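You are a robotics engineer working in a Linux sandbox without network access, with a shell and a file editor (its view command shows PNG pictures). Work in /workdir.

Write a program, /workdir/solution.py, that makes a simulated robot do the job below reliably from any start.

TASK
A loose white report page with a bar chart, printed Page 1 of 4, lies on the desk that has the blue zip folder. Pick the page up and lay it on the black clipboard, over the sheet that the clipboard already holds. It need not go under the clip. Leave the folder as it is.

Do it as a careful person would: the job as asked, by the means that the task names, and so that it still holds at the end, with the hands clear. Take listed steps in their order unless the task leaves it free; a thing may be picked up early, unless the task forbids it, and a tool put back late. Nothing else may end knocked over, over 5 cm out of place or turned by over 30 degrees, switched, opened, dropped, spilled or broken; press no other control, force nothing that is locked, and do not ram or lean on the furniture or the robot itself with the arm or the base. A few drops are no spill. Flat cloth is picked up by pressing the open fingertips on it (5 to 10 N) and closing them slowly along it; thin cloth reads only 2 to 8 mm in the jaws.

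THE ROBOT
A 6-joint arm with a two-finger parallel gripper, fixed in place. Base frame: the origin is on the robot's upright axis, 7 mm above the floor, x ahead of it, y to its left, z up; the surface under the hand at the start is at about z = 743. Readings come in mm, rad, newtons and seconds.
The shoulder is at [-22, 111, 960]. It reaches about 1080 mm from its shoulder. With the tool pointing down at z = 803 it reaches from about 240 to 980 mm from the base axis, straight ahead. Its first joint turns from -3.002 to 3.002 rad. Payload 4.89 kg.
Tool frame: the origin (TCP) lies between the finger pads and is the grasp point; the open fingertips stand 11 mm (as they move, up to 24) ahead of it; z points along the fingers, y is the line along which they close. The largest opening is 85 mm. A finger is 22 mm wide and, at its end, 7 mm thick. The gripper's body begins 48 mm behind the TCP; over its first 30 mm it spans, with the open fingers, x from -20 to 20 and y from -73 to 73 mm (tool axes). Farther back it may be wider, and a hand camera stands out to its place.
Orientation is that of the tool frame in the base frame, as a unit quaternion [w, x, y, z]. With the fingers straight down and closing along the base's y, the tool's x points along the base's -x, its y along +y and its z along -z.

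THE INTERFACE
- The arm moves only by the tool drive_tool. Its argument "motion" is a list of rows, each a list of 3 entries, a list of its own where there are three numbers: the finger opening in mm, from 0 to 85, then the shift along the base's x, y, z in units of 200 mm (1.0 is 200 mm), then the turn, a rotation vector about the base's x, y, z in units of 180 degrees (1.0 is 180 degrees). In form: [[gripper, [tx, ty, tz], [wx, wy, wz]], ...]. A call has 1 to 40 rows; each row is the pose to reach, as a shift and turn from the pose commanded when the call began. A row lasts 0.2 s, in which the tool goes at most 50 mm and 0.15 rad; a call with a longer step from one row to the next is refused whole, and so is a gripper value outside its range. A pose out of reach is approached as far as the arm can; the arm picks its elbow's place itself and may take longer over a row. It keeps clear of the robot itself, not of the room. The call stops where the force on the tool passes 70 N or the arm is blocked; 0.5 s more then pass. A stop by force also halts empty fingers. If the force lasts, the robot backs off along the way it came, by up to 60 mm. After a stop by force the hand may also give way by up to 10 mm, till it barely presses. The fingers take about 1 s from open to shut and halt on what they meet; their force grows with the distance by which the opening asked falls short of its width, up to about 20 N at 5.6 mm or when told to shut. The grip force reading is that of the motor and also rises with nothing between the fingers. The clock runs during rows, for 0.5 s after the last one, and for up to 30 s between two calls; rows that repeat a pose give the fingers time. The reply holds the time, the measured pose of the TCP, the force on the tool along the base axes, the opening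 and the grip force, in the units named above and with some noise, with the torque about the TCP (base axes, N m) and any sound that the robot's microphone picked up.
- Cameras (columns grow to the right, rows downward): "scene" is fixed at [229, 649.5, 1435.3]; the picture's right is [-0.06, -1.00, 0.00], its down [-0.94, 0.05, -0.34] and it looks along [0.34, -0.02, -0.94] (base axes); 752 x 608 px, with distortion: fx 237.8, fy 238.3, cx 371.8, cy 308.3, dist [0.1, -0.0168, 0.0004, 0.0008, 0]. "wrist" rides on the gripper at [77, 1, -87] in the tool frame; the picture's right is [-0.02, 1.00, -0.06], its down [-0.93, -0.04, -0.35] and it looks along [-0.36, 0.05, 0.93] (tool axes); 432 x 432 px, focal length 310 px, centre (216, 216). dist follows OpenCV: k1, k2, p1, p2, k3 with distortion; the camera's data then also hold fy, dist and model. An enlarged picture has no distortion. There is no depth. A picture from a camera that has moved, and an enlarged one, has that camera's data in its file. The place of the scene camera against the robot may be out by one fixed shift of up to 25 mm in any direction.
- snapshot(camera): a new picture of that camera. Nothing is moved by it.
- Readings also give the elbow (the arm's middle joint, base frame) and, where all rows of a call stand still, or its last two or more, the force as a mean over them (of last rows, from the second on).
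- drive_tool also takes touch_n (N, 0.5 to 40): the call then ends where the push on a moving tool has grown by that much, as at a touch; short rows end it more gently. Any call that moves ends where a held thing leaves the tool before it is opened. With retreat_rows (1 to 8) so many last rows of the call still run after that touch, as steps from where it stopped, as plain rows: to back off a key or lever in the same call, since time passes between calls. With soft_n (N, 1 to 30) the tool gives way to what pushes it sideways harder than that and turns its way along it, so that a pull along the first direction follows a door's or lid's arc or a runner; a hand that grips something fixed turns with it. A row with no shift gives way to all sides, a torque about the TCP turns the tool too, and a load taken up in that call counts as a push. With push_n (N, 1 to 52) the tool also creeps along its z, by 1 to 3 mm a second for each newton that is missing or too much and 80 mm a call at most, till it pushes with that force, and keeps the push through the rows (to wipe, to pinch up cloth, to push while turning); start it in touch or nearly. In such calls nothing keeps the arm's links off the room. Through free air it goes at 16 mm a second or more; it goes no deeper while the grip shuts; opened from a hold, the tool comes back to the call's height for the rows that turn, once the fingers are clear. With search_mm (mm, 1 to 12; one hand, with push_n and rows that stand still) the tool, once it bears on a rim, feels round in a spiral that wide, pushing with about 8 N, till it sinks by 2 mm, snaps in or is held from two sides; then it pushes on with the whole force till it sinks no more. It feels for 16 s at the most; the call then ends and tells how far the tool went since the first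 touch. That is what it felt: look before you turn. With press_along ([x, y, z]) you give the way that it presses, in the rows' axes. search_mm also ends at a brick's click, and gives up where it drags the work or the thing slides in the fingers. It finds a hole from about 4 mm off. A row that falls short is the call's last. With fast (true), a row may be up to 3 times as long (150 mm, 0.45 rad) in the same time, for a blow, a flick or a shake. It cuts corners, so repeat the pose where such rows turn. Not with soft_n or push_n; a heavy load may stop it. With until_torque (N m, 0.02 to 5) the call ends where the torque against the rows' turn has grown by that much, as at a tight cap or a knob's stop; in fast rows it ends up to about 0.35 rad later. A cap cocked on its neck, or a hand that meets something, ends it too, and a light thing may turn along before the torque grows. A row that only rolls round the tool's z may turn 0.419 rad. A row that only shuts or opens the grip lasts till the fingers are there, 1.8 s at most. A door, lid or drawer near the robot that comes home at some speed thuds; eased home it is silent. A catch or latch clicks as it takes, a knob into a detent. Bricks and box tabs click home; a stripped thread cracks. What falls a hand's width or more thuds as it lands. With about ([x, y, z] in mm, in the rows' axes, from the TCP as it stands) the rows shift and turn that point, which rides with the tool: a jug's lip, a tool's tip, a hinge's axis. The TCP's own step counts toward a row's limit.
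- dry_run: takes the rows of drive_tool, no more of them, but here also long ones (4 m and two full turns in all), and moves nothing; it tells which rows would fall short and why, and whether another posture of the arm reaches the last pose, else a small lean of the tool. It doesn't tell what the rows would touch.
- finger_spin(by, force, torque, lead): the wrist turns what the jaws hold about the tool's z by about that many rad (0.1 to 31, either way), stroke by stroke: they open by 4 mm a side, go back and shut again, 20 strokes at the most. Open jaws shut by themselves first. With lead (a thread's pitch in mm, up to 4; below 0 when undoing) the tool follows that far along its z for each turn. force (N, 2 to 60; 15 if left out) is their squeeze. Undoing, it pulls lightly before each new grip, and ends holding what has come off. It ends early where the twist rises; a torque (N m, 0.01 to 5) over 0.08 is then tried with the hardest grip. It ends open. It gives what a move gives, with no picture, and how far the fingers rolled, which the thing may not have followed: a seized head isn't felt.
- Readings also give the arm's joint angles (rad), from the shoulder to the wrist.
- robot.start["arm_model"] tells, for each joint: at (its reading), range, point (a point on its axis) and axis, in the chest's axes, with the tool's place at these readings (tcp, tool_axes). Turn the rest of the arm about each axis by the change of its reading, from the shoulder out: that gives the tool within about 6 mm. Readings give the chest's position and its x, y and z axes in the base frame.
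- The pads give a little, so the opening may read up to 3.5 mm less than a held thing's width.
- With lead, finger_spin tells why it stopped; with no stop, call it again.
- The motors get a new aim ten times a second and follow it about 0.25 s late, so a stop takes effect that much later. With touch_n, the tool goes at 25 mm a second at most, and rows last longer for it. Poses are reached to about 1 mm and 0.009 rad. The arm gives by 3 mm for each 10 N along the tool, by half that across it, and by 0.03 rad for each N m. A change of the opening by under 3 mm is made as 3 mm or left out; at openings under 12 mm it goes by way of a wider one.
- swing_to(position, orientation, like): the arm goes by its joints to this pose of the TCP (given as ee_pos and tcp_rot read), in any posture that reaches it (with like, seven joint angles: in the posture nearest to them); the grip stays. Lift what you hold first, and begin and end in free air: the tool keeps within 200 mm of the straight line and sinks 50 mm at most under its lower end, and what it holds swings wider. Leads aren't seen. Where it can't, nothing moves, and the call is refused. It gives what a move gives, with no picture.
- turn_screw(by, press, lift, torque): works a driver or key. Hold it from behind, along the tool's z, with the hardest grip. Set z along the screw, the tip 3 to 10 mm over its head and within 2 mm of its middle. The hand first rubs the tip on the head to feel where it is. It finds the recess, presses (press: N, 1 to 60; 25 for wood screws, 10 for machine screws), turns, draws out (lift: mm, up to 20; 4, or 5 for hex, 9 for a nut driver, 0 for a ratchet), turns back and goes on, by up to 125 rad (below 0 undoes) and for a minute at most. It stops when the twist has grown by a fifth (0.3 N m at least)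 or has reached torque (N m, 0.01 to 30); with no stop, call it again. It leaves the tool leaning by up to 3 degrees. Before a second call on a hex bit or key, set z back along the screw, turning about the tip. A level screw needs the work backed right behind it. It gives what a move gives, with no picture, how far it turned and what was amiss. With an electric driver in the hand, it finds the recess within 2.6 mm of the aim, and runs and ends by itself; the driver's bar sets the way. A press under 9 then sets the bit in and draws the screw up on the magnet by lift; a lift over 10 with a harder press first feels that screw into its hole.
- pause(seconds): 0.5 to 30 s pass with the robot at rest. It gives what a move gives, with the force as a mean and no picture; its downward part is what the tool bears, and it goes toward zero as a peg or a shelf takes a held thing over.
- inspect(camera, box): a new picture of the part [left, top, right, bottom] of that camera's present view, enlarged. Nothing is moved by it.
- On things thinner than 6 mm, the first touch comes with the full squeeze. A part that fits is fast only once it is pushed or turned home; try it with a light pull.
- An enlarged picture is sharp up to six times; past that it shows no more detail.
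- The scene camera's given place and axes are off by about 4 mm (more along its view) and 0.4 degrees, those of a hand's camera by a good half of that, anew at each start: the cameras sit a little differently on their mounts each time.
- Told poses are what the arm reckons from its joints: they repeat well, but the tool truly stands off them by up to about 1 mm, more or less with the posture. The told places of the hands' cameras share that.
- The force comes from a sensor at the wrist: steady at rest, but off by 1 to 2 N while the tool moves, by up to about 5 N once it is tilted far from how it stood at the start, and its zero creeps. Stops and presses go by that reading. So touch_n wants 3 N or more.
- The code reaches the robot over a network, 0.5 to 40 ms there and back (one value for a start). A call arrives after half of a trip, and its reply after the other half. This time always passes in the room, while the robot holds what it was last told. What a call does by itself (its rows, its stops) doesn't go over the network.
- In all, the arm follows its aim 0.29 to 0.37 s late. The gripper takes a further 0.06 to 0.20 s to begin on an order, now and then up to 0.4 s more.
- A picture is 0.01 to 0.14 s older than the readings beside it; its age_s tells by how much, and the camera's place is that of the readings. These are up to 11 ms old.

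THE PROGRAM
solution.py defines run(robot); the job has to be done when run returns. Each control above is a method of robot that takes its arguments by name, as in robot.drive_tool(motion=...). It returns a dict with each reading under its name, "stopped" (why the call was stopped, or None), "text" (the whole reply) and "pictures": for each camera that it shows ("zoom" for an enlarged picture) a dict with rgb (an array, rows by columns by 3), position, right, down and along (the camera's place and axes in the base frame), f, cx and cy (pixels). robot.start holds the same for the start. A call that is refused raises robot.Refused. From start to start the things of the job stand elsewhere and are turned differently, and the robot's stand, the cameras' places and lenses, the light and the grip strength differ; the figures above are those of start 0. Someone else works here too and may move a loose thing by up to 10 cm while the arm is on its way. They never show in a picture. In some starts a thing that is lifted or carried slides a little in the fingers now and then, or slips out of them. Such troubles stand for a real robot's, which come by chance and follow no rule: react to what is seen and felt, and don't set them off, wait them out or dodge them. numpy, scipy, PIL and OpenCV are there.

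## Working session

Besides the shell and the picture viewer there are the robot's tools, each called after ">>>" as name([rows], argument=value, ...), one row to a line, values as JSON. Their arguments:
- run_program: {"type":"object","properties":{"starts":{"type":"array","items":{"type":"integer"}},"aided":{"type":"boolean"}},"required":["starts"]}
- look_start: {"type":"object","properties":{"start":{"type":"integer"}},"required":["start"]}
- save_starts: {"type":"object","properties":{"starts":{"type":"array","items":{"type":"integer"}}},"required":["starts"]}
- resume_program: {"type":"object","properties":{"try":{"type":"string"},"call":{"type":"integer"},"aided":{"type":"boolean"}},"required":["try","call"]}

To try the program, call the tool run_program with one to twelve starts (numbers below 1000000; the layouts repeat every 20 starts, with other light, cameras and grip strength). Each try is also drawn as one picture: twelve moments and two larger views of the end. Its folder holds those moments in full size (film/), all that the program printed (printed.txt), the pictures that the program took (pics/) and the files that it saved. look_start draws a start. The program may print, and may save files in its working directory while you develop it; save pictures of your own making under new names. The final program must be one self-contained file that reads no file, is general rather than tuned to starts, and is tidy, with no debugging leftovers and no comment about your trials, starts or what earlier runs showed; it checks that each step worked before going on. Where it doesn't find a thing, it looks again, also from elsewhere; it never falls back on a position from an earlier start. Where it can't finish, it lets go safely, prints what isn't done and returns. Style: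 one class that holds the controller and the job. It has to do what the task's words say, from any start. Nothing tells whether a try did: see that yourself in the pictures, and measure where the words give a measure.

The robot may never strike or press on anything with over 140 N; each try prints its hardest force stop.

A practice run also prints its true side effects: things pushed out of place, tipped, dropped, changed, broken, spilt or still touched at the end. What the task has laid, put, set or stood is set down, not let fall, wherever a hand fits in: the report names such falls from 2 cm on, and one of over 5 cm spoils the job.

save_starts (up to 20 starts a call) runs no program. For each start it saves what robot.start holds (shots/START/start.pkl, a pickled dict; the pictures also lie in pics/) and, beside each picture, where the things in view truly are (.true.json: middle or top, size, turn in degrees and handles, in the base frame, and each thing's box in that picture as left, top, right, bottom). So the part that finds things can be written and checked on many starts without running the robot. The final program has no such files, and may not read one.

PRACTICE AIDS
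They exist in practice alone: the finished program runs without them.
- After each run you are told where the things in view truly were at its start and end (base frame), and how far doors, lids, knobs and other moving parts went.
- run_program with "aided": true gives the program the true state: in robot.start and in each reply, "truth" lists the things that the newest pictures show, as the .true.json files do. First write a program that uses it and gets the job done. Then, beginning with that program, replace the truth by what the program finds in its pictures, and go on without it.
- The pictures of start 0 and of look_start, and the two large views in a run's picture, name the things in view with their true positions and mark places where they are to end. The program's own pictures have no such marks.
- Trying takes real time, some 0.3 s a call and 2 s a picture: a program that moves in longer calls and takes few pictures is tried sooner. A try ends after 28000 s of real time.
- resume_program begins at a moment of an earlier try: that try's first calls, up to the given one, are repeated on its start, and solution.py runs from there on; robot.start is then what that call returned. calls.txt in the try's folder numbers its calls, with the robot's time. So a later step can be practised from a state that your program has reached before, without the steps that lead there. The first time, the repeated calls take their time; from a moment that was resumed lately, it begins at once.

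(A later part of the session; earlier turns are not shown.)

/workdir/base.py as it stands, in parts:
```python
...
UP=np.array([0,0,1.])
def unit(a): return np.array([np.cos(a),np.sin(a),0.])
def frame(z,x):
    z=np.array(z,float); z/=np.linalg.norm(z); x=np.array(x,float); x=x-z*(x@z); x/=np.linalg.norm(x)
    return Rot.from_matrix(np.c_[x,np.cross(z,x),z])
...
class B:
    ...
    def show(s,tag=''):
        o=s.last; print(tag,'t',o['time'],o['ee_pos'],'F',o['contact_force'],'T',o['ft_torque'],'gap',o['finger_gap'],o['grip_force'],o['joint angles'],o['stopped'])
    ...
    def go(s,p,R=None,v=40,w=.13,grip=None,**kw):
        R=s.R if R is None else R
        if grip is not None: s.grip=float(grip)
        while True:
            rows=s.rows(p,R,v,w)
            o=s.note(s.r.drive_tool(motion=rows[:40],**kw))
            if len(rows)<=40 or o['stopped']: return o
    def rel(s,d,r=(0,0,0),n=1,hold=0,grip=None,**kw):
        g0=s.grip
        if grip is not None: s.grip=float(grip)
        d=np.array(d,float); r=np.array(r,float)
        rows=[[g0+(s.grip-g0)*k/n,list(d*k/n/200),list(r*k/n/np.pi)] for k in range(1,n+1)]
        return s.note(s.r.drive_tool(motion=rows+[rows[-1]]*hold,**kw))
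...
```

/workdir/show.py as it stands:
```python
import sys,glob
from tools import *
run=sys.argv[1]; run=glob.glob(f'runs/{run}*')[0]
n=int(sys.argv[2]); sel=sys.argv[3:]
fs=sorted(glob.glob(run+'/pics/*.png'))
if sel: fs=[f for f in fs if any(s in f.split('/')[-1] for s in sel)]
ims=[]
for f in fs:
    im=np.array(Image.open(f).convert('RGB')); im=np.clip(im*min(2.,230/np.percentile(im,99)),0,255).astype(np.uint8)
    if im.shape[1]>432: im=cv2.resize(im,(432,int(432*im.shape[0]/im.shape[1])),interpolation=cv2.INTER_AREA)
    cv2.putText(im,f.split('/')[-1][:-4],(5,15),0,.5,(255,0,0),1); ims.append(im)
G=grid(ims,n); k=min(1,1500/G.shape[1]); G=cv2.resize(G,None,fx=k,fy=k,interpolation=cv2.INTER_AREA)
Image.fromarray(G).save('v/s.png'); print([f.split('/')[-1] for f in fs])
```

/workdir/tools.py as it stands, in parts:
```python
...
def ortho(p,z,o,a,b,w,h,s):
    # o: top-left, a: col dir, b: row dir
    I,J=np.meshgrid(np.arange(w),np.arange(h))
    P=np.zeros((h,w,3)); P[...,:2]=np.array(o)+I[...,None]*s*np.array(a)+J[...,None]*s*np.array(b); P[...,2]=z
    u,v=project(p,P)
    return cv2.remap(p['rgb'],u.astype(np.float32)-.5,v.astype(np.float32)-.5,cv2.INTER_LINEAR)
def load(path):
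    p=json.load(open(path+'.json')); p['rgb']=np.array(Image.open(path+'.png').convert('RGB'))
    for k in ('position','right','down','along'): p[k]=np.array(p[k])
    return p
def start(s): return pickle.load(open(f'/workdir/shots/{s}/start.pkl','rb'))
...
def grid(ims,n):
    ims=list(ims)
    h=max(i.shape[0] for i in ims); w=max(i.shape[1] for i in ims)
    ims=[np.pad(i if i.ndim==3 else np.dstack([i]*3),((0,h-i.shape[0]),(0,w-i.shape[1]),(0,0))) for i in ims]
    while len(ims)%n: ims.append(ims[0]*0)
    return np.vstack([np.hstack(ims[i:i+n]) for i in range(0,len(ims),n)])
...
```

>>> resume_program(try="005_start0", call=39, aided=true)

```text
start 0: the program ran to its end; ended at 72 s after 43 calls; force stops 0; side effects: none; picture: runs/006_start0/film.png
truly, at the start (base frame, mm): report page middle [675.0, 594.0, 744.0], its own corners [[494.0, 582.0, 744.0], [627.0, 419.0, 745.0], [857.0, 606.0, 744.0], [724.0, 769.0, 745.0]], 100% lying open; clipboard middle [160.0, 612.0, 752.0], turned -142.0 degrees
truly, at the end (base frame, mm): report page middle [175.0, 613.0, 750.0], its own corners [[185.0, 433.0, 766.0], [349.0, 564.0, 768.0], [165.0, 795.0, 747.0], [1.0, 664.0, 748.0]], 100% lying open; clipboard middle [174.0, 610.0, 752.0], turned -141.0 degrees; zip tail tape middle [193.0, 831.0, 749.0], turned to -0.0 degrees (shut -60.0, open 60.0); zip end tab middle [185.0, 844.0, 746.0], turned to 0.0 degrees (shut -80.0, open 80.0); folder cover middle [436.0, 850.0, 768.0], turned to -0.0 degrees (shut 0.0, open 180.0); zip folder middle [430.0, 856.0, 754.0], turned -46.0 degrees
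truly, parts that move: folder cover turns from 0 (shut) to 180 (open) degrees: -0 at the start, -0 to -0 on the way, -0 at the end; work desk cable flap turns from 0 (shut) to 92 (open) degrees: 92 at the start, 92 to 92 on the way, 92 at the end; zip tail tape turns from -60 (shut) to 60 (open) degrees: -0 at the start, -0 to -0 on the way, -0 at the end; zip end tab turns from -80 (shut) to 80 (open) degrees: 0 at the start, 0 to 0 on the way, 0 at the end
3.0], [-21.0, 683.0, 743.0]] 985.0 0.51
lay t 47.3 [186.4, 578.3, 889.3] F [-1.3, 0.6, 3.6] T [0.0, -0.51, 0.08] gap 1.6 20.1 [0.871, 0.672, 0.0, 1.429, 1.262, 0.942, -0.382] None
   page [136.0, 649.0, 798.0] [[107.0, 508.0, 901.0], [275.0, 634.0, 905.0], [148.0, 813.0, 747.0], [-23.0, 691.0, 748.0]] 905.0 0.77
lay t 49.1 [220.5, 535.7, 820.4] F [-1.4, 0.5, 4.4] T [-0.01, -0.62, 0.08] gap 1.6 19.9 [0.771, 0.738, 0.0, 1.536, 1.358, 0.962, -0.539] None
   page [154.0, 627.0, 766.0] [[144.0, 462.0, 828.0], [312.0, 587.0, 831.0], [154.0, 805.0, 747.0], [-16.0, 681.0, 748.0]] 832.0 0.93
lay t 50.3 [233.0, 517.2, 788.0] F [-1.3, 0.5, 4.0] T [0.0, -0.57, 0.08] gap 1.6 20.5 [0.737, 0.773, 0.0, 1.573, 1.422, 0.99, -0.564] None
   page [161.0, 616.0, 755.0] [[156.0, 443.0, 794.0], [325.0, 568.0, 799.0], [160.0, 796.0, 747.0], [-10.0, 673.0, 748.0]] 800.0 0.97
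open t 52.0 [233.0, 517.2, 788.0] F [-1.5, 0.3, 3.9] T [0.03, -0.57, 0.07] gap 14.4 0.1 [0.737, 0.773, 0.0, 1.574, 1.424, 0.99, -0.562] None
   page [161.0, 616.0, 754.0] [[158.0, 441.0, 789.0], [327.0, 566.0, 792.0], [160.0, 796.0, 747.0], [-10.0, 673.0, 748.0]] 793.0 0.98
   page [162.0, 615.0, 751.0] [[162.0, 436.0, 771.0], [331.0, 560.0, 775.0], [160.0, 796.0, 747.0], [-10.0, 673.0, 748.0]] 776.0 1.0
   page [162.0, 615.0, 750.0] [[163.0, 434.0, 766.0], [333.0, 558.0, 769.0], [160.0, 796.0, 747.0], [-10.0, 673.0, 748.0]] 769.0 1.0
   page [162.0, 615.0, 750.0] [[163.0, 434.0, 766.0], [333.0, 558.0, 769.0], [160.0, 796.0, 747.0], [-10.0, 673.0, 748.0]] 769.0 1.0
empty t 58.8 [266.8, 474.3, 888.2] F [-1.1, 0.5, 3.4] T [0.01, -0.48, 0.05] gap 0.0 16.2 [0.651, 0.6, 0.0, 1.56, 1.21, 1.059, -0.621] None
touch t 66.8 [158.1, 614.7, 759.1] F [0.0, 0.0, 1.3] T [0.0, 0.0, 0.01] gap 85.2 0.0 [1.194, 0.642, 0.0, 1.796, 2.438, 1.567, 0.527] stopped in row 13: the force on the tool changed by as much as was asked; the commanded pose now lies on the row's line, as far along as the tool got
 t 68.1 [158.1, 614.8, 759.0] F [0.0, 0.3, 3.4] T [-0.07, -0.03, 0.01] gap 85.2 0.1 [1.194, 0.642, 0.0, 1.796, 2.438, 1.569, 0.527] None
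slide t 70.0 [171.8, 613.1, 758.9] F [-1.0, 0.1, 3.4] T [-0.04, -0.09, 0.0] gap 85.2 0.5 [1.173, 0.644, 0.0, 1.794, 2.438, 1.571, 0.463] None
   page [176.0, 613.0, 750.0] [[185.0, 433.0, 767.0], [349.0, 564.0, 768.0], [165.0, 795.0, 747.0], [1.0, 664.0, 748.0]] 769.0 1.0
   page [175.0, 613.0, 750.0] [[185.0, 433.0, 766.0], [349.0, 564.0, 768.0], [165.0, 795.0, 747.0], [1.0, 664.0, 748.0]] 769.0 1.0
```

```bash
cd /workdir; sed -i 's/^Image.fromarray(grid(ims,n))/G=grid(ims,n); k=min(1,1500\/G.shape[1]); G=cv2.resize(G,None,fx=k,fy=k,interpolation=cv2.INTER_AREA)\nImage.fromarray(G)/' show.py; python3 show.py 006 5 0{4{3..9},{5,6,7,8}{0..9}}_{zoom,wrist}; head -14 runs/006*/printed.txt
```

```text
['048_zoom.png', '051_zoom.png', '054_zoom.png', '057_zoom.png', '060_zoom.png', '063_zoom.png', '066_zoom.png', '069_zoom.png', '072_zoom.png', '075_zoom.png', '079_wrist.png', '086_zoom.png', '089_zoom.png']
lay t 41.9 [59.5, 739.8, 1059.6] F [-1.3, 0.5, 3.7] T [0.06, -0.51, 0.07] gap 1.6 19.5 [1.166, 0.84, 0.0, 0.672, 0.878, 0.86, 0.035] None
   page [46.0, 762.0, 931.0] [[-21.0, 671.0, 1072.0], [146.0, 798.0, 1078.0], [125.0, 836.0, 786.0], [-47.0, 715.0, 782.0]] 1078.0 0.18
lay t 43.3 [79.2, 716.3, 1025.4] F [-0.9, 0.7, 3.6] T [0.03, -0.46, 0.08] gap 1.6 20.2 [1.131, 0.78, 0.0, 0.859, 0.99, 0.885, 0.005] None
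   page [70.0, 731.0, 896.0] [[-2.0, 648.0, 1037.0], [166.0, 774.0, 1043.0], [159.0, 791.0, 749.0], [-17.0, 676.0, 747.0]] 1043.0 0.11
lay t 45.3 [133.2, 645.7, 970.1] F [-1.3, 0.4, 3.8] T [0.06, -0.54, 0.04] gap 1.6 19.4 [1.023, 0.679, 0.0, 1.166, 1.124, 0.953, -0.099] None
   page [91.0, 706.0, 865.0] [[55.0, 574.0, 980.0], [223.0, 699.0, 985.0], [145.0, 811.0, 743.0], [-21.0, 683.0, 743.0]] 985.0 0.51
lay t 47.3 [186.4, 578.3, 889.3] F [-1.3, 0.6, 3.6] T [0.0, -0.51, 0.08] gap 1.6 20.1 [0.871, 0.672, 0.0, 1.429, 1.262, 0.942, -0.382] None
   page [136.0, 649.0, 798.0] [[107.0, 508.0, 901.0], [275.0, 634.0, 905.0], [148.0, 813.0, 747.0], [-23.0, 691.0, 748.0]] 905.0 0.77
lay t 49.1 [220.5, 535.7, 820.4] F [-1.4, 0.5, 4.4] T [-0.01, -0.62, 0.08] gap 1.6 19.9 [0.771, 0.738, 0.0, 1.536, 1.358, 0.962, -0.539] None
   page [154.0, 627.0, 766.0] [[144.0, 462.0, 828.0], [312.0, 587.0, 831.0], [154.0, 805.0, 747.0], [-16.0, 681.0, 748.0]] 832.0 0.93
lay t 50.3 [233.0, 517.2, 788.0] F [-1.3, 0.5, 4.0] T [0.0, -0.57, 0.08] gap 1.6 20.5 [0.737, 0.773, 0.0, 1.573, 1.422, 0.99, -0.564] None
   page [161.0, 616.0, 755.0] [[156.0, 443.0, 794.0], [325.0, 568.0, 799.0], [160.0, 796.0, 747.0], [-10.0, 673.0, 748.0]] 800.0 0.97
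open t 52.0 [233.0, 517.2, 788.0] F [-1.5, 0.3, 3.9] T [0.03, -0.57, 0.07] gap 14.4 0.1 [0.737, 0.773, 0.0, 1.574, 1.424, 0.99, -0.562] None
   page [161.0, 616.0, 754.0] [[158.0, 441.0, 789.0], [327.0, 566.0, 792.0], [160.0, 796.0, 747.0], [-10.0, 673.0, 748.0]] 793.0 0.98
```

View /workdir/v/s.png

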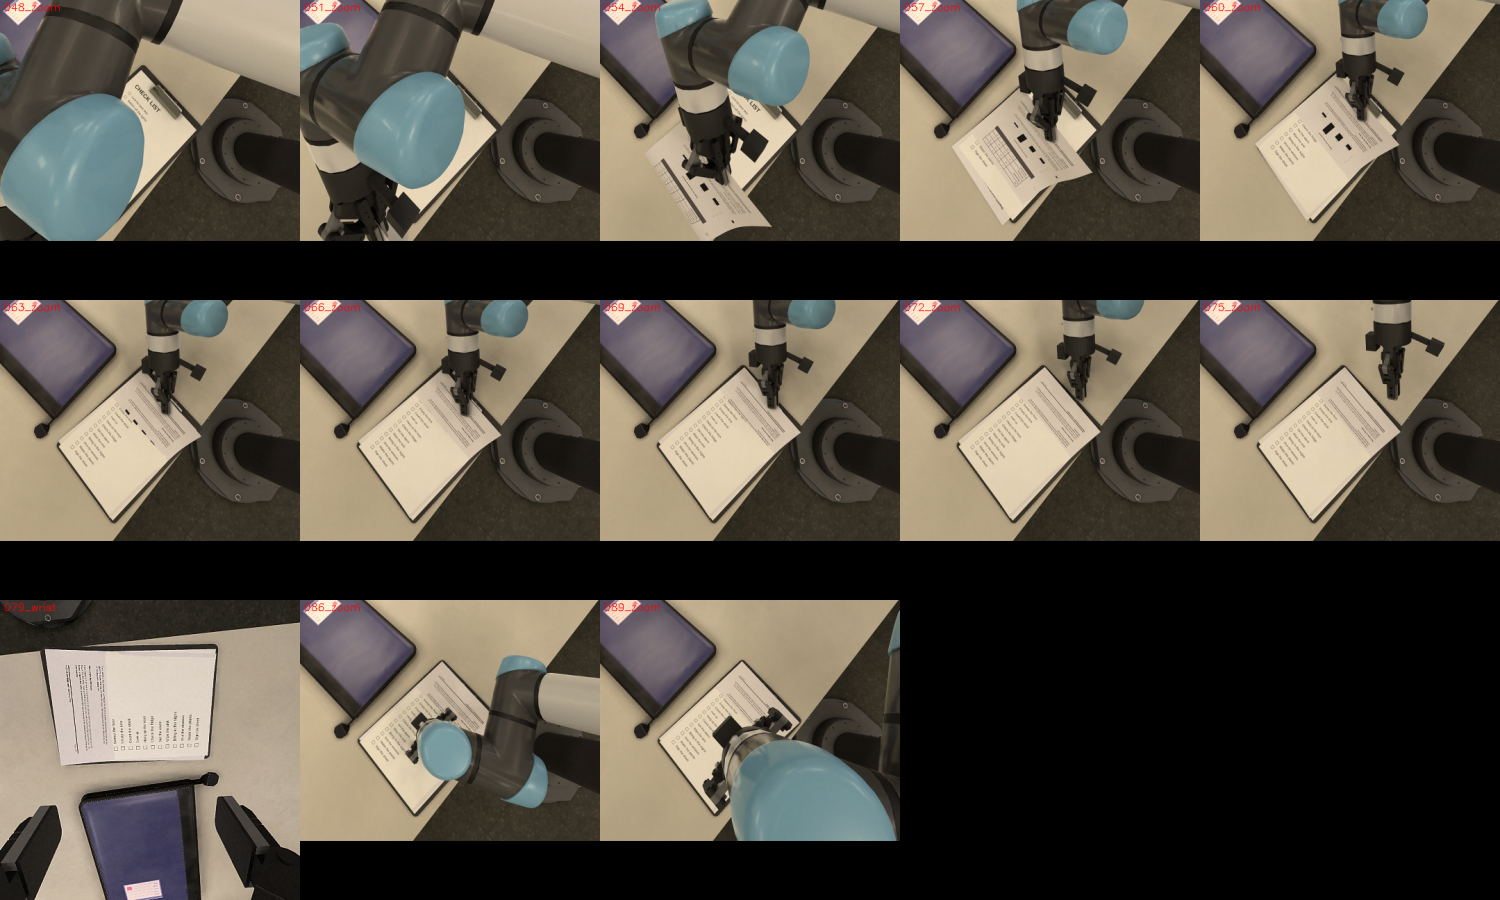

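```bash
cd /workdir; python3 - <<'E'
from tools import *
for s in range(20):
    p=start(s)['pictures']['scene']
    im=ortho(p,760,(-1300,-1300),(1,0),(0,1),520,520,5).astype(np.float32)+4
    im=cv2.GaussianBlur(im,(0,0),1.5)
    lum=im.mean(2); ok=lum>5
    blue=np.log(im[...,2])-np.log(im[...,:2]).mean(2)
    ref=np.median(blue[lum>np.percentile(lum[ok],75)])
    m=((blue-ref>.45)&(lum>15)).astype(np.uint8); m=cv2.morphologyEx(m,cv2.MORPH_OPEN,np.ones((5,5)))
    n,l,st,c=cv2.connectedComponentsWithStats(m)
    print(s,round(ref,2),[(int(st[i,4]*25/100),(c[i]*5-1300).round().tolist(),round(float(np.median(blue[l==i])-ref),2)) for i in range(1,n)])
E
cat > e6.py <<'E'
def run(robot):
    b=B(robot)
    T={x['name']:x for x in robot.start['truth']}; c=np.array(T['report page']['centre']); 
    a=np.arctan2(c[1],c[0])+np.radians(22)
    tilt=np.radians(21)
    def look(xy,h,az):
        n=unit(az); R=frame(-UP*np.cos(tilt)-n*np.sin(tilt),-n)
        o=b.go(np.r_[xy[:2],750+h]-R.apply([77,1,-87]),R,v=45); b.show('look'); print([v for k,v in o.items() if 'reach' in k])
        b.rel([0,0,0]); robot.snapshot(camera='wrist')
    b.go(np.r_[b.p[:2],1100])
    for d in (15,-15,-45):
        look(unit(a+np.radians(d))*640,540,a+np.radians(d))
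    az=np.arctan2(c[1],c[0])
    b.go(c+UP*230-unit(az)*50,frame(-UP,-unit(az))); b.show('page'); b.rel([0,0,0]); robot.snapshot(camera='wrist')
    c=np.array(T['clipboard']['centre']); az=np.arctan2(c[1],c[0])
    look(c+unit(az)*50,400,az)
E
cat base.py e6.py > solution.py
```

```text
0 -0.26 []
1 -0.07 [(139, [544.0, 892.0], 0.49)]
2 -0.1 [(123, [359.0, 947.0], 0.47)]
3 -0.22 [(259, [356.0, 901.0], 0.49)]
4 -0.14 [(469, [430.0, 874.0], 0.49), (17, [606.0, 938.0], 0.49)]
5 -0.16 [(225, [526.0, 892.0], 0.49), (12, [679.0, 887.0], 0.48)]
6 -0.35 [(381, [-93.0, -263.0], 0.52), (1393, [-955.0, 220.0], 0.52), (662, [334.0, 930.0], 0.54)]
7 -0.22 [(23, [-57.0, 194.0], 0.46), (192, [470.0, 925.0], 0.49)]
8 -0.18 [(487, [528.0, 791.0], 0.51), (16, [686.0, 906.0], 0.51)]
9 -0.14 [(7, [528.0, 950.0], 0.47), (67, [414.0, 1011.0], 0.48)]
10 -0.07 [(132, [347.0, 943.0], 0.49), (16, [364.0, 1073.0], 0.5)]
11 -0.16 [(271, [-140.0, 412.0], 0.49), (129, [401.0, 956.0], 0.48)]
12 -0.27 [(179, [-163.0, -319.0], 0.47), (37, [-47.0, -248.0], 0.47), (508, [-600.0, 559.0], 0.47), (393, [338.0, 839.0], 0.48)]
13 -0.12 [(9, [-105.0, 238.0], 0.46), (183, [343.0, 993.0], 0.49)]
14 -0.17 [(422, [312.0, 907.0], 0.49), (22, [476.0, 951.0], 0.49)]
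15 -0.12 [(265, [-95.0, 230.0], 0.48), (258, [335.0, 981.0], 0.53)]
16 -0.36 [(28, [18.0, 156.0], 0.47), (258, [312.0, 876.0], 0.49)]
17 -0.13 [(22, [249.0, 799.0], 0.48)]
18 -0.19 [(26, [510.0, 985.0], 0.47)]
19 -0.15 [(452, [342.0, 905.0], 0.52)]
```

>>> run_program(starts=[2,6,8,10,13,14,15,17,19,23,25,31], aided=true)

```text
start 2: the program ran to its end; ended at 20 s after 16 calls; force stops 0; side effects: none; picture: runs/007_start2/film.png
truly, at the start (base frame, mm): report page middle [601.0, 667.0, 749.0], its own corners [[421.0, 640.0, 749.0], [566.0, 489.0, 749.0], [780.0, 695.0, 749.0], [635.0, 846.0, 749.0]], 100% lying open; clipboard middle [86.0, 652.0, 757.0], turned 45.0 degrees; folder cover middle [341.0, 903.0, 772.0], turned to -0.0 degrees (shut 0.0, open 180.0); zip folder middle [334.0, 909.0, 759.0], turned -41.0 degrees
truly, at the end (base frame, mm): report page middle [601.0, 667.0, 749.0], its own corners [[421.0, 640.0, 749.0], [566.0, 489.0, 749.0], [780.0, 695.0, 749.0], [635.0, 846.0, 749.0]], 100% lying open; clipboard middle [86.0, 652.0, 757.0], turned 45.0 degrees; zip tail tape middle [100.0, 863.0, 754.0], turned to -0.0 degrees (shut -60.0, open 60.0); zip end tab middle [91.0, 876.0, 750.0], turned to 0.0 degrees (shut -80.0, open 80.0); folder cover middle [341.0, 903.0, 772.0], turned to -0.0 degrees (shut 0.0, open 180.0); zip folder middle [334.0, 909.0, 759.0], turned -41.0 degrees
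truly, parts that move: folder cover turns from 0 (shut) to 180 (open) degrees: -0 at the start, -0 to -0 on the way, -0 at the end; zip tail tape turns from -60 (shut) to 60 (open) degrees: -0 at the start, -0 to -0 on the way, -0 at the end; zip end tab turns from -80 (shut) to 80 (open) degrees: 0 at the start, 0 to 0 on the way, 0 at the end
look t 4.8 [61.0, 678.3, 1180.4] F [-0.9, -0.4, -0.6] T [0.0, -0.13, 0.04] gap 85.2 0.0 [1.384, 0.915, 0.0, 0.051, 0.602, 1.609, -0.093] None
[]
look t 8.1 [391.3, 556.9, 1181.7] F [-0.5, -0.4, -0.1] T [0.03, -0.07, 0.03] gap 85.2 0.0 [0.84, 0.681, 0.0, 0.49, 0.808, 1.609, -0.112] None
[]
look t 11.4 [617.7, 286.6, 1181.2] F [-0.4, 0.3, 0.1] T [-0.04, -0.05, 0.03] gap 85.2 0.0 [0.281, 0.597, 0.0, 0.634, 0.866, 1.625, -0.143] None
[]
page t 15.1 [566.7, 630.2, 978.5] F [-0.3, -0.3, 0.8] T [0.03, -0.07, 0.0] gap 85.2 0.0 [0.728, 0.808, 0.0, 0.848, 1.656, 1.576, -0.108] None
look t 18.8 [98.1, 741.6, 1041.0] F [-0.3, -0.9, -0.2] T [0.11, -0.05, 0.0] gap 85.2 0.1 [1.351, 0.942, 0.0, 0.389, 0.969, 1.611, -0.08] None
[]

start 6: the program ran to its end; ended at 21 s after 16 calls; force stops 0; side effects: none; picture: runs/007_start6/film.png
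truly, at the start (base frame, mm): report page middle [584.0, 714.0, 760.0], its own corners [[406.0, 676.0, 760.0], [560.0, 534.0, 760.0], [761.0, 752.0, 759.0], [607.0, 894.0, 760.0]], 100% lying open; clipboard middle [21.0, 675.0, 768.0], turned 72.0 degrees
truly, at the end (base frame, mm): report page middle [584.0, 714.0, 760.0], its own corners [[406.0, 676.0, 760.0], [560.0, 534.0, 760.0], [761.0, 752.0, 759.0], [607.0, 894.0, 760.0]], 100% lying open; clipboard middle [21.0, 675.0, 768.0], turned 72.0 degrees; zip tail tape middle [72.0, 879.0, 765.0], turned to -0.0 degrees (shut -60.0, open 60.0); zip end tab middle [62.0, 891.0, 761.0], turned to 0.0 degrees (shut -80.0, open 80.0); folder cover middle [310.0, 933.0, 783.0], turned to -0.0 degrees (shut 0.0, open 180.0); zip folder middle [303.0, 938.0, 770.0], turned -37.0 degrees
truly, parts that move: folder cover turns from 0 (shut) to 180 (open) degrees: -0 at the start, -0 to -0 on the way, -0 at the end; zip tail tape turns from -60 (shut) to 60 (open) degrees: -0 at the start, -0 to -0 on the way, -0 at the end; zip end tab turns from -80 (shut) to 80 (open) degrees: 0 at the start, 0 to 0 on the way, 0 at the end
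look t 4.3 [28.6, 679.5, 1180.4] F [-1.0, 0.4, -0.7] T [-0.09, -0.12, 0.05] gap 85.2 0.1 [1.431, 0.901, 0.0, 0.08, 0.625, 1.607, -0.093] None
[]
look t 7.6 [364.7, 576.1, 1181.7] F [-0.2, -0.3, 0.1] T [0.04, -0.03, 0.03] gap 85.2 0.1 [0.894, 0.712, 0.0, 0.433, 0.773, 1.613, -0.103] None
[]
look t 10.9 [603.1, 315.3, 1181.7] F [-0.5, 0.1, -1.6] T [-0.05, 0.02, 0.04] gap 85.2 0.1 [0.333, 0.6, 0.0, 0.627, 0.862, 1.625, -0.14] None
[]
page t 14.6 [552.1, 676.3, 989.2] F [-0.9, -0.2, -0.1] T [0.05, -0.13, -0.01] gap 85.2 0.1 [0.78, 0.904, 0.0, 0.642, 1.545, 1.569, -0.103] None
look t 19.4 [33.7, 762.2, 1040.1] F [-0.2, 0.2, -0.4] T [-0.06, -0.03, 0.03] gap 85.2 0.1 [1.438, 1.129, 0.0, 0.019, 0.796, 1.602, -0.086] None
['row 12 (row 12: joint 3 at its end (1 is at the shoulder); short by 9.0 mm and 0.017 rad)']

start 8: the program ran to its end; ended at 25 s after 16 calls; force stops 0; side effects: none; picture: runs/007_start8/film.png
truly, at the start (base frame, mm): report page middle [746.0, 544.0, 750.0], its own corners [[564.0, 544.0, 750.0], [685.0, 372.0, 750.0], [928.0, 543.0, 750.0], [807.0, 715.0, 750.0]], 100% lying open; clipboard middle [240.0, 616.0, 757.0], turned -145.0 degrees
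truly, at the end (base frame, mm): report page middle [746.0, 544.0, 750.0], its own corners [[564.0, 544.0, 750.0], [685.0, 372.0, 750.0], [928.0, 543.0, 750.0], [807.0, 715.0, 750.0]], 100% lying open; clipboard middle [240.0, 616.0, 757.0], turned -145.0 degrees; zip tail tape middle [281.0, 813.0, 755.0], turned to -0.0 degrees (shut -60.0, open 60.0); zip end tab middle [274.0, 827.0, 751.0], turned to 0.0 degrees (shut -80.0, open 80.0); folder cover middle [525.0, 816.0, 773.0], turned to -0.0 degrees (shut 0.0, open 180.0); zip folder middle [520.0, 823.0, 760.0], turned -50.0 degrees
truly, parts that move: folder cover turns from 0 (shut) to 180 (open) degrees: -0 at the start, -0 to -0 on the way, -0 at the end; zip tail tape turns from -60 (shut) to 60 (open) degrees: -0 at the start, -0 to -0 on the way, -0 at the end; zip end tab turns from -80 (shut) to 80 (open) degrees: 0 at the start, 0 to 0 on the way, 0 at the end
look t 5.5 [197.7, 651.4, 1180.9] F [1.7, -1.3, 0.4] T [0.24, 0.2, -0.12] gap 85.1 0.0 [1.173, 0.778, 0.0, 0.314, 0.728, 1.609, -0.096] None
[]
look t 9.7 [497.1, 464.4, 1181.1] F [0.7, -1.3, 0.2] T [0.23, 0.07, -0.1] gap 85.1 0.1 [0.623, 0.637, 0.0, 0.565, 0.84, 1.62, -0.117] None
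[]
look t 13.9 [663.3, 152.7, 1181.1] F [1.7, -0.3, -0.2] T [0.07, 0.23, -0.06] gap 85.1 0.1 [0.054, 0.578, 0.0, 0.665, 0.88, 1.63, -0.162] None
[]
page t 17.9 [704.8, 514.9, 980.4] F [1.2, -0.2, 1.5] T [0.02, 0.16, 0.01] gap 85.1 0.1 [0.511, 0.862, 0.0, 0.744, 1.606, 1.571, -0.117] None
look t 22.7 [274.9, 700.6, 1041.4] F [1.7, -0.6, -0.1] T [0.13, 0.21, -0.1] gap 85.1 0.0 [1.101, 0.895, 0.0, 0.478, 1.004, 1.609, -0.093] None
[]

start 10: the program ran to its end; ended at 23 s after 16 calls; force stops 0; side effects: none; picture: runs/007_start10/film.png
truly, at the start (base frame, mm): report page middle [569.0, 621.0, 757.0], its own corners [[388.0, 602.0, 757.0], [527.0, 444.0, 757.0], [750.0, 639.0, 757.0], [612.0, 797.0, 757.0]], 100% lying open; clipboard middle [34.0, 636.0, 764.0], turned -138.0 degrees; folder cover middle [321.0, 868.0, 780.0], turned to -0.0 degrees (shut 0.0, open 180.0); zip folder middle [315.0, 874.0, 767.0], turned -44.0 degrees
truly, at the end (base frame, mm): report page middle [569.0, 621.0, 757.0], its own corners [[388.0, 602.0, 757.0], [527.0, 444.0, 757.0], [750.0, 639.0, 757.0], [612.0, 797.0, 757.0]], 100% lying open; clipboard middle [34.0, 636.0, 764.0], turned -138.0 degrees; zip tail tape middle [78.0, 840.0, 762.0], turned to -0.0 degrees (shut -60.0, open 60.0); zip end tab middle [70.0, 853.0, 758.0], turned to 0.0 degrees (shut -80.0, open 80.0); folder cover middle [321.0, 868.0, 780.0], turned to -0.0 degrees (shut 0.0, open 180.0); zip folder middle [315.0, 874.0, 767.0], turned -44.0 degrees
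truly, parts that move: folder cover turns from 0 (shut) to 180 (open) degrees: -0 at the start, -0 to -0 on the way, -0 at the end; zip tail tape turns from -60 (shut) to 60 (open) degrees: -0 at the start, -0 to -0 on the way, -0 at the end; zip end tab turns from -80 (shut) to 80 (open) degrees: 0 at the start, 0 to 0 on the way, 0 at the end
look t 4.5 [65.9, 678.6, 1181.0] F [-0.3, 1.8, -1.0] T [-0.31, -0.06, 0.07] gap 85.0 0.0 [1.377, 0.927, 0.0, 0.026, 0.59, 1.607, -0.093] None
[]
look t 8.5 [394.9, 554.2, 1181.4] F [-0.3, 1.0, 0.2] T [-0.16, -0.05, 0.08] gap 85.0 0.0 [0.834, 0.681, 0.0, 0.49, 0.806, 1.613, -0.112] None
[]
look t 12.6 [620.3, 281.5, 1181.2] F [-0.2, 0.3, 0.3] T [-0.08, -0.01, 0.05] gap 85.0 0.0 [0.272, 0.592, 0.0, 0.642, 0.873, 1.625, -0.147] None
[]
page t 16.1 [534.0, 583.7, 987.1] F [0.0, -1.0, 0.1] T [0.16, 0.01, 0.02] gap 85.0 0.1 [0.71, 0.644, 0.0, 1.108, 1.751, 1.571, -0.115] None
look t 20.9 [41.1, 727.3, 1040.5] F [-0.8, 1.5, -0.4] T [-0.25, -0.13, 0.08] gap 85.0 0.1 [1.422, 0.869, 0.0, 0.529, 1.028, 1.604, -0.087] None
[]

start 13: the program ran to its end; ended at 21 s after 16 calls; force stops 0; side effects: none; picture: runs/007_start13/film.png
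truly, at the start (base frame, mm): report page middle [560.0, 684.0, 755.0], its own corners [[381.0, 654.0, 755.0], [528.0, 505.0, 756.0], [739.0, 714.0, 755.0], [592.0, 863.0, 756.0]], 100% lying open; clipboard middle [-14.0, 733.0, 763.0], turned -128.0 degrees
truly, at the end (base frame, mm): report page middle [560.0, 684.0, 755.0], its own corners [[381.0, 654.0, 755.0], [528.0, 505.0, 756.0], [739.0, 714.0, 755.0], [592.0, 863.0, 756.0]], 100% lying open; clipboard middle [-14.0, 733.0, 763.0], turned -128.0 degrees; zip tail tape middle [57.0, 873.0, 760.0], turned to -0.0 degrees (shut -60.0, open 60.0); zip end tab middle [47.0, 885.0, 757.0], turned to 0.0 degrees (shut -80.0, open 80.0); folder cover middle [297.0, 916.0, 778.0], turned to -0.0 degrees (shut 0.0, open 180.0); zip folder middle [290.0, 922.0, 765.0], turned -40.0 degrees
truly, parts that move: folder cover turns from 0 (shut) to 180 (open) degrees: -0 at the start, -0 to -0 on the way, -0 at the end; zip tail tape turns from -60 (shut) to 60 (open) degrees: -0 at the start, -0 to -0 on the way, -0 at the end; zip end tab turns from -80 (shut) to 80 (open) degrees: 0 at the start, 0 to 0 on the way, 0 at the end
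look t 4.5 [28.8, 678.5, 1180.1] F [0.0, 1.0, -0.3] T [-0.17, 0.0, -0.02] gap 85.1 0.0 [1.433, 0.901, 0.0, 0.08, 0.623, 1.609, -0.094] None
[]
look t 8.7 [364.3, 577.1, 1182.5] F [-0.5, 0.2, -0.1] T [-0.06, -0.07, 0.0] gap 85.1 0.1 [0.894, 0.716, 0.0, 0.424, 0.768, 1.611, -0.108] None
[]
look t 12.8 [603.1, 315.4, 1181.4] F [-0.6, -0.5, -0.2] T [0.02, -0.07, -0.01] gap 85.1 0.1 [0.332, 0.593, 0.0, 0.637, 0.873, 1.621, -0.138] None
[]
page t 16.5 [528.2, 645.3, 984.4] F [-0.1, -0.9, 0.0] T [0.12, -0.01, 0.01] gap 85.1 0.0 [0.773, 0.77, 0.0, 0.899, 1.669, 1.566, -0.113] None
look t 20.4 [100.0, 784.8, 1028.9] F [0.2, 0.4, 0.2] T [-0.09, 0.03, -0.03] gap 85.1 0.0 [1.363, 1.122, 0.0, 0.07, 0.911, 1.616, -0.066] None
['row 11 (row 11: joint 3 at its end (1 is at the shoulder); short by 34.0 mm and 0.052 rad)']

start 14: the program ran to its end; ended at 20 s after 16 calls; force stops 0; side effects: none; picture: runs/007_start14/film.png
truly, at the start (base frame, mm): report page middle [583.0, 670.0, 752.0], its own corners [[403.0, 643.0, 753.0], [548.0, 491.0, 753.0], [762.0, 696.0, 752.0], [617.0, 848.0, 753.0]], 100% lying open; clipboard middle [224.0, 458.0, 760.0], turned 69.0 degrees
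truly, at the end (base frame, mm): report page middle [583.0, 670.0, 752.0], its own corners [[403.0, 643.0, 753.0], [548.0, 491.0, 753.0], [762.0, 696.0, 752.0], [617.0, 848.0, 753.0]], 100% lying open; clipboard middle [224.0, 458.0, 760.0], turned 69.0 degrees
truly, parts that move: folder cover turns from 0 (shut) to 180 (open) degrees: -0 at the start, -0 to -0 on the way, -0 at the end
look t 4.5 [48.4, 678.0, 1180.3] F [2.0, 0.9, 1.1] T [-0.1, 0.27, -0.09] gap 85.1 0.0 [1.401, 0.915, 0.0, 0.054, 0.604, 1.606, -0.093] None
[]
look t 8.6 [382.0, 564.5, 1182.6] F [1.6, 0.8, 0.0] T [-0.14, 0.2, -0.04] gap 85.1 0.1 [0.862, 0.7, 0.0, 0.454, 0.784, 1.618, -0.106] None
[]
look t 11.8 [612.5, 296.8, 1181.2] F [0.5, 0.9, -1.4] T [-0.16, 0.14, 0.03] gap 85.1 0.1 [0.297, 0.593, 0.0, 0.637, 0.869, 1.62, -0.145] None
[]
page t 16.1 [549.9, 633.2, 981.9] F [0.0, 0.3, 0.0] T [-0.03, 0.0, 0.0] gap 85.1 0.1 [0.745, 0.782, 0.0, 0.885, 1.667, 1.576, -0.112] None
look t 18.9 [264.2, 539.1, 1041.6] F [1.4, 1.1, 0.4] T [-0.14, 0.19, -0.02] gap 85.1 0.2 [0.993, 0.401, 0.0, 1.293, 1.332, 1.614, -0.115] None
[]

start 15: the program ran to its end; ended at 20 s after 16 calls; force stops 0; side effects: none; picture: runs/007_start15/film.png
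truly, at the start (base frame, mm): report page middle [544.0, 723.0, 743.0], its own corners [[366.0, 687.0, 743.0], [518.0, 543.0, 743.0], [722.0, 759.0, 743.0], [570.0, 903.0, 743.0]], 100% lying open; clipboard middle [91.0, 606.0, 751.0], turned -145.0 degrees; zip tail tape middle [35.0, 895.0, 748.0], turned to -0.0 degrees (shut -60.0, open 60.0); zip end tab middle [25.0, 908.0, 744.0], turned to 0.0 degrees (shut -80.0, open 80.0)
truly, at the end (base frame, mm): report page middle [544.0, 723.0, 743.0], its own corners [[366.0, 687.0, 743.0], [518.0, 543.0, 743.0], [722.0, 759.0, 743.0], [570.0, 903.0, 743.0]], 100% lying open; clipboard middle [91.0, 606.0, 751.0], turned -145.0 degrees; zip tail tape middle [35.0, 895.0, 748.0], turned to -0.0 degrees (shut -60.0, open 60.0); zip end tab middle [25.0, 908.0, 744.0], turned to 0.0 degrees (shut -80.0, open 80.0); folder cover middle [274.0, 946.0, 766.0], turned to -0.0 degrees (shut 0.0, open 180.0); zip folder middle [267.0, 952.0, 753.0], turned -38.0 degrees
truly, parts that move: zip tail tape turns from -60 (shut) to 60 (open) degrees: -0 at the start, -0 to -0 on the way, -0 at the end; zip end tab turns from -80 (shut) to 80 (open) degrees: 0 at the start, 0 to 0 on the way, 0 at the end; folder cover turns from 0 (shut) to 180 (open) degrees: -0 at the start, -0 to -0 on the way, -0 at the end
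look t 4.6 [-2.4, 678.8, 1179.0] F [0.6, 1.4, -0.8] T [-0.23, 0.09, -0.04] gap 85.3 0.1 [1.477, 0.922, 0.0, 0.042, 0.607, 1.6, -0.068] None
['row 13 (row 13: joint 3 at its end (1 is at the shoulder); short by 4.0 mm and 0.017 rad)']
look t 7.9 [341.4, 589.0, 1180.9] F [0.0, 1.2, 0.1] T [-0.13, 0.0, 0.03] gap 85.3 0.1 [0.934, 0.698, 0.0, 0.459, 0.798, 1.609, -0.112] None
[]
look t 11.1 [589.7, 339.7, 1181.1] F [-0.5, 1.5, 0.8] T [-0.18, -0.08, 0.1] gap 85.3 0.0 [0.377, 0.609, 0.0, 0.613, 0.852, 1.621, -0.138] None
[]
page t 15.0 [513.6, 683.1, 973.0] F [0.1, 0.5, 0.1] T [-0.05, 0.0, 0.02] gap 85.3 0.1 [0.82, 0.843, 0.0, 0.798, 1.642, 1.571, -0.099] None
look t 18.6 [105.3, 695.3, 1041.8] F [0.5, 1.0, 0.0] T [-0.11, 0.07, -0.02] gap 85.3 0.0 [1.326, 0.74, 0.0, 0.754, 1.133, 1.611, -0.089] None
[]

start 17: the program ran to its end; ended at 21 s after 16 calls; force stops 0; side effects: none; picture: runs/007_start17/film.png
truly, at the start (base frame, mm): report page middle [628.0, 640.0, 742.0], its own corners [[447.0, 623.0, 742.0], [584.0, 464.0, 742.0], [809.0, 658.0, 742.0], [672.0, 817.0, 742.0]], 100% lying open; clipboard middle [108.0, 633.0, 749.0], turned -133.0 degrees
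truly, at the end (base frame, mm): report page middle [628.0, 640.0, 742.0], its own corners [[447.0, 623.0, 742.0], [584.0, 464.0, 742.0], [809.0, 658.0, 742.0], [672.0, 817.0, 742.0]], 100% lying open; clipboard middle [108.0, 633.0, 749.0], turned -133.0 degrees; zip tail tape middle [139.0, 864.0, 747.0], turned to -0.0 degrees (shut -60.0, open 60.0); zip end tab middle [131.0, 877.0, 743.0], turned to 0.0 degrees (shut -80.0, open 80.0); folder cover middle [382.0, 890.0, 765.0], turned to -0.0 degrees (shut 0.0, open 180.0); zip folder middle [376.0, 896.0, 752.0], turned -44.0 degrees
truly, parts that move: folder cover turns from 0 (shut) to 180 (open) degrees: -0 at the start, -0 to -0 on the way, -0 at the end; zip tail tape turns from -60 (shut) to 60 (open) degrees: -0 at the start, -0 to -0 on the way, -0 at the end; zip end tab turns from -80 (shut) to 80 (open) degrees: 0 at the start, 0 to 0 on the way, 0 at the end
look t 4.2 [89.5, 674.9, 1180.8] F [1.8, -0.8, 1.1] T [0.16, 0.21, -0.09] gap 85.3 0.1 [1.34, 0.866, 0.0, 0.15, 0.651, 1.609, -0.094] None
[]
look t 7.3 [415.0, 539.8, 1182.5] F [1.5, 0.0, 1.4] T [0.01, 0.15, -0.06] gap 85.3 0.0 [0.796, 0.672, 0.0, 0.503, 0.812, 1.611, -0.115] None
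[]
look t 10.5 [628.9, 259.5, 1181.9] F [1.1, 0.8, 0.2] T [-0.1, 0.14, 0.04] gap 85.3 0.2 [0.234, 0.588, 0.0, 0.646, 0.871, 1.623, -0.15] None
[]
page t 14.3 [593.0, 604.5, 972.0] F [0.0, -0.8, -0.5] T [0.14, -0.02, 0.01] gap 85.3 0.0 [0.682, 0.801, 0.0, 0.878, 1.679, 1.576, -0.108] None
look t 19.0 [125.7, 722.4, 1040.9] F [1.7, -1.1, 1.3] T [0.21, 0.21, -0.11] gap 85.3 0.1 [1.306, 0.857, 0.0, 0.55, 1.038, 1.602, -0.089] None
[]

start 19: the program ran to its end; ended at 20 s after 16 calls; force stops 0; side effects: none; picture: runs/007_start19/film.png
truly, at the start (base frame, mm): report page middle [599.0, 685.0, 753.0], its own corners [[421.0, 646.0, 753.0], [576.0, 505.0, 753.0], [776.0, 724.0, 752.0], [621.0, 866.0, 753.0]], 100% lying open; clipboard middle [232.0, 479.0, 760.0], turned 49.0 degrees
truly, at the end (base frame, mm): report page middle [599.0, 685.0, 753.0], its own corners [[421.0, 646.0, 753.0], [576.0, 505.0, 753.0], [776.0, 724.0, 752.0], [621.0, 866.0, 753.0]], 100% lying open; clipboard middle [232.0, 479.0, 760.0], turned 49.0 degrees; folder cover middle [324.0, 903.0, 776.0], turned to -0.0 degrees (shut 0.0, open 180.0); zip tail tape middle [86.0, 847.0, 758.0], turned to -0.0 degrees (shut -60.0, open 60.0)
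truly, parts that move: folder cover turns from 0 (shut) to 180 (open) degrees: -0 at the start, -0 to -0 on the way, -0 at the end; zip tail tape turns from -60 (shut) to 60 (open) degrees: -0 at the start, -0 to -0 on the way, -0 at the end
look t 4.8 [50.6, 678.1, 1180.8] F [0.3, 0.5, 1.0] T [-0.05, 0.08, -0.01] gap 85.2 0.1 [1.398, 0.899, 0.0, 0.082, 0.621, 1.606, -0.093] None
[]
look t 8.3 [382.6, 563.4, 1181.5] F [0.6, 0.2, 1.2] T [0.0, 0.1, -0.02] gap 85.2 0.1 [0.857, 0.695, 0.0, 0.464, 0.789, 1.609, -0.108] None
[]
look t 11.7 [613.5, 295.5, 1182.1] F [0.6, 0.0, -0.3] T [-0.01, 0.14, -0.02] gap 85.2 0.0 [0.297, 0.593, 0.0, 0.635, 0.869, 1.625, -0.143] None
[]
page t 15.6 [565.4, 647.7, 982.8] F [1.2, -0.2, 0.7] T [0.04, 0.18, -0.01] gap 85.2 0.1 [0.745, 0.852, 0.0, 0.757, 1.604, 1.573, -0.106] None
look t 18.8 [272.5, 560.4, 1041.5] F [0.4, 0.3, 0.7] T [-0.01, 0.08, -0.04] gap 85.2 0.1 [1.002, 0.461, 0.0, 1.206, 1.304, 1.618, -0.112] None
[]

start 23: the program ran to its end; ended at 20 s after 16 calls; force stops 0; side effects: none; picture: runs/007_start23/film.png
truly, at the start (base frame, mm): report page middle [588.0, 593.0, 756.0], its own corners [[406.0, 582.0, 756.0], [538.0, 418.0, 756.0], [769.0, 605.0, 756.0], [637.0, 768.0, 756.0]], 100% lying open; clipboard middle [152.0, 506.0, 764.0], turned 53.0 degrees
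truly, at the end (base frame, mm): report page middle [588.0, 593.0, 756.0], its own corners [[406.0, 582.0, 756.0], [538.0, 418.0, 756.0], [769.0, 605.0, 756.0], [637.0, 768.0, 756.0]], 100% lying open; clipboard middle [152.0, 506.0, 764.0], turned 53.0 degrees; zip tail tape middle [106.0, 832.0, 761.0], turned to -0.0 degrees (shut -60.0, open 60.0); zip end tab middle [98.0, 846.0, 757.0], turned to 0.0 degrees (shut -80.0, open 80.0); folder cover middle [350.0, 851.0, 779.0], turned to -0.0 degrees (shut 0.0, open 180.0); zip folder middle [344.0, 857.0, 766.0], turned -46.0 degrees
truly, parts that move: zip tail tape turns from -60 (shut) to 60 (open) degrees: -0 at the start, -0 to -0 on the way, -0 at the end; folder cover turns from 0 (shut) to 180 (open) degrees: -0 at the start, -0 to -0 on the way, -0 at the end; zip end tab turns from -80 (shut) to 80 (open) degrees: 0 at the start, 0 to 0 on the way, 0 at the end
look t 4.3 [92.2, 674.0, 1181.7] F [-0.2, 0.3, 0.8] T [-0.05, 0.0, -0.04] gap 85.2 0.0 [1.337, 0.869, 0.0, 0.14, 0.642, 1.609, -0.094] None
[]
look t 7.4 [418.3, 537.5, 1181.2] F [0.1, 1.4, 1.4] T [-0.16, -0.04, 0.01] gap 85.2 0.0 [0.789, 0.667, 0.0, 0.515, 0.822, 1.609, -0.115] None
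[]
look t 11.3 [630.2, 257.9, 1180.8] F [0.2, 2.4, 1.8] T [-0.3, -0.02, 0.09] gap 85.2 0.1 [0.23, 0.586, 0.0, 0.649, 0.876, 1.623, -0.148] None
[]
page t 15.8 [552.4, 557.6, 986.3] F [-0.2, 0.5, 0.0] T [-0.09, -0.03, 0.01] gap 85.2 0.1 [0.668, 0.623, 0.0, 1.143, 1.763, 1.576, -0.119] None
look t 19.3 [178.3, 592.1, 1040.9] F [-0.1, 1.6, 1.4] T [-0.15, -0.02, -0.01] gap 85.2 0.1 [1.168, 0.471, 0.0, 1.192, 1.3, 1.613, -0.108] None
[]

start 25: the program ran to its end; ended at 21 s after 16 calls; force stops 0; side effects: none; picture: runs/007_start25/film.png
truly, at the start (base frame, mm): report page middle [734.0, 574.0, 750.0], its own corners [[552.0, 573.0, 751.0], [674.0, 402.0, 751.0], [916.0, 575.0, 750.0], [794.0, 746.0, 751.0]], 100% lying open; clipboard middle [314.0, 542.0, 758.0], turned -137.0 degrees
truly, at the end (base frame, mm): report page middle [734.0, 574.0, 750.0], its own corners [[552.0, 573.0, 751.0], [674.0, 402.0, 751.0], [916.0, 575.0, 750.0], [794.0, 746.0, 751.0]], 100% lying open; clipboard middle [314.0, 542.0, 758.0], turned -137.0 degrees; folder cover middle [511.0, 845.0, 774.0], turned to -0.0 degrees (shut 0.0, open 180.0); zip end tab middle [260.0, 854.0, 752.0], turned to 0.0 degrees (shut -80.0, open 80.0); zip folder middle [505.0, 851.0, 761.0], turned -49.0 degrees
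truly, parts that move: folder cover turns from 0 (shut) to 180 (open) degrees: -0 at the start, -0 to -0 on the way, -0 at the end; zip end tab turns from -80 (shut) to 80 (open) degrees: 0 at the start, 0 to 0 on the way, 0 at the end
look t 4.2 [177.4, 657.2, 1180.9] F [2.0, -1.0, 0.3] T [0.17, 0.3, -0.15] gap 85.2 0.1 [1.206, 0.789, 0.0, 0.298, 0.723, 1.611, -0.098] None
[]
look t 7.6 [481.5, 480.7, 1181.3] F [1.5, 0.2, 0.0] T [-0.02, 0.23, -0.08] gap 85.2 0.0 [0.658, 0.651, 0.0, 0.541, 0.82, 1.616, -0.119] None
[]
look t 11.8 [657.3, 176.6, 1181.2] F [0.3, -0.2, -0.7] T [0.04, 0.08, -0.04] gap 85.2 0.2 [0.093, 0.578, 0.0, 0.663, 0.88, 1.628, -0.162] None
[]
page t 16.5 [694.2, 543.6, 979.5] F [0.3, 0.6, -0.3] T [-0.06, 0.05, 0.0] gap 85.2 0.1 [0.55, 0.897, 0.0, 0.682, 1.581, 1.576, -0.108] None
look t 19.9 [360.5, 620.4, 1041.3] F [2.1, -0.3, 0.5] T [0.08, 0.32, -0.13] gap 85.2 0.1 [0.937, 0.717, 0.0, 0.796, 1.15, 1.607, -0.103] None
[]

start 31: the program ran to its end; ended at 18 s after 16 calls; force stops 0; side effects: none; picture: runs/007_start31/film.png
truly, at the start (base frame, mm): report page middle [623.0, 657.0, 752.0], its own corners [[442.0, 633.0, 752.0], [585.0, 479.0, 753.0], [803.0, 681.0, 752.0], [661.0, 835.0, 753.0]], 100% lying open; clipboard middle [155.0, 579.0, 760.0], turned -152.0 degrees
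truly, at the end (base frame, mm): report page middle [623.0, 657.0, 752.0], its own corners [[442.0, 633.0, 752.0], [585.0, 479.0, 753.0], [803.0, 681.0, 752.0], [661.0, 835.0, 753.0]], 100% lying open; clipboard middle [155.0, 579.0, 760.0], turned -152.0 degrees; zip tail tape middle [126.0, 863.0, 757.0], turned to -0.0 degrees (shut -60.0, open 60.0); zip end tab middle [117.0, 876.0, 754.0], turned to 0.0 degrees (shut -80.0, open 80.0); folder cover middle [368.0, 898.0, 776.0], turned to -0.0 degrees (shut 0.0, open 180.0); zip folder middle [361.0, 904.0, 762.0], turned -42.0 degrees
truly, parts that move: folder cover turns from 0 (shut) to 180 (open) degrees: -0 at the start, -0 to -0 on the way, -0 at the end; zip tail tape turns from -60 (shut) to 60 (open) degrees: -0 at the start, -0 to -0 on the way, -0 at the end; zip end tab turns from -80 (shut) to 80 (open) degrees: 0 at the start, 0 to 0 on the way, 0 at the end
look t 4.0 [78.0, 676.2, 1180.8] F [0.4, -0.4, 0.4] T [0.07, 0.07, -0.03] gap 85.1 0.1 [1.358, 0.867, 0.0, 0.147, 0.653, 1.609, -0.096] None
[]
look t 7.2 [406.6, 547.3, 1182.0] F [-0.2, -0.6, 0.7] T [0.07, 0.02, -0.03] gap 85.1 0.0 [0.813, 0.682, 0.0, 0.485, 0.803, 1.613, -0.112] None
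[]
look t 10.2 [624.9, 270.1, 1181.8] F [0.3, -0.4, -0.3] T [0.0, 0.08, 0.0] gap 85.1 0.0 [0.25, 0.59, 0.0, 0.642, 0.871, 1.62, -0.154] None
[]
page t 14.0 [588.4, 621.6, 981.6] F [0.4, -0.6, 0.4] T [0.09, 0.05, 0.01] gap 85.1 0.1 [0.703, 0.829, 0.0, 0.801, 1.63, 1.576, -0.108] None
look t 17.4 [178.7, 666.6, 1041.4] F [0.6, -0.2, 0.6] T [0.06, 0.1, -0.04] gap 85.1 0.2 [1.21, 0.679, 0.0, 0.86, 1.175, 1.613, -0.091] None
[]
```

```bash
cd /workdir; python3 - <<'E'
from tools import *
import glob
ims=[];ch=[]
for r in sorted(glob.glob('runs/007_*')):
    fs=sorted(glob.glob(r+'/pics/*wrist.png'))[1:]
    p=load(fs[1][:-4]); im=p['rgb']
    f=cv2.GaussianBlur(im.astype(np.float32)+4,(0,0),1.2); lum=f.mean(2)
    blue=np.log(f[...,2])-np.log(f[...,:2]).mean(2)
    ref=np.median(blue[lum>.7*np.percentile(lum,75)])
    c=np.clip(100+(blue-ref)*800,0,255).astype(np.uint8)
    ims.append(cv2.resize(im,(250,250),interpolation=cv2.INTER_AREA)); ch.append(cv2.resize(c,(250,250),interpolation=cv2.INTER_AREA))
Image.fromarray(grid(ims[:6]+ch[:6]+ims[6:]+ch[6:],6)).save('v/s.png')
E
```

```text
(no output)
```

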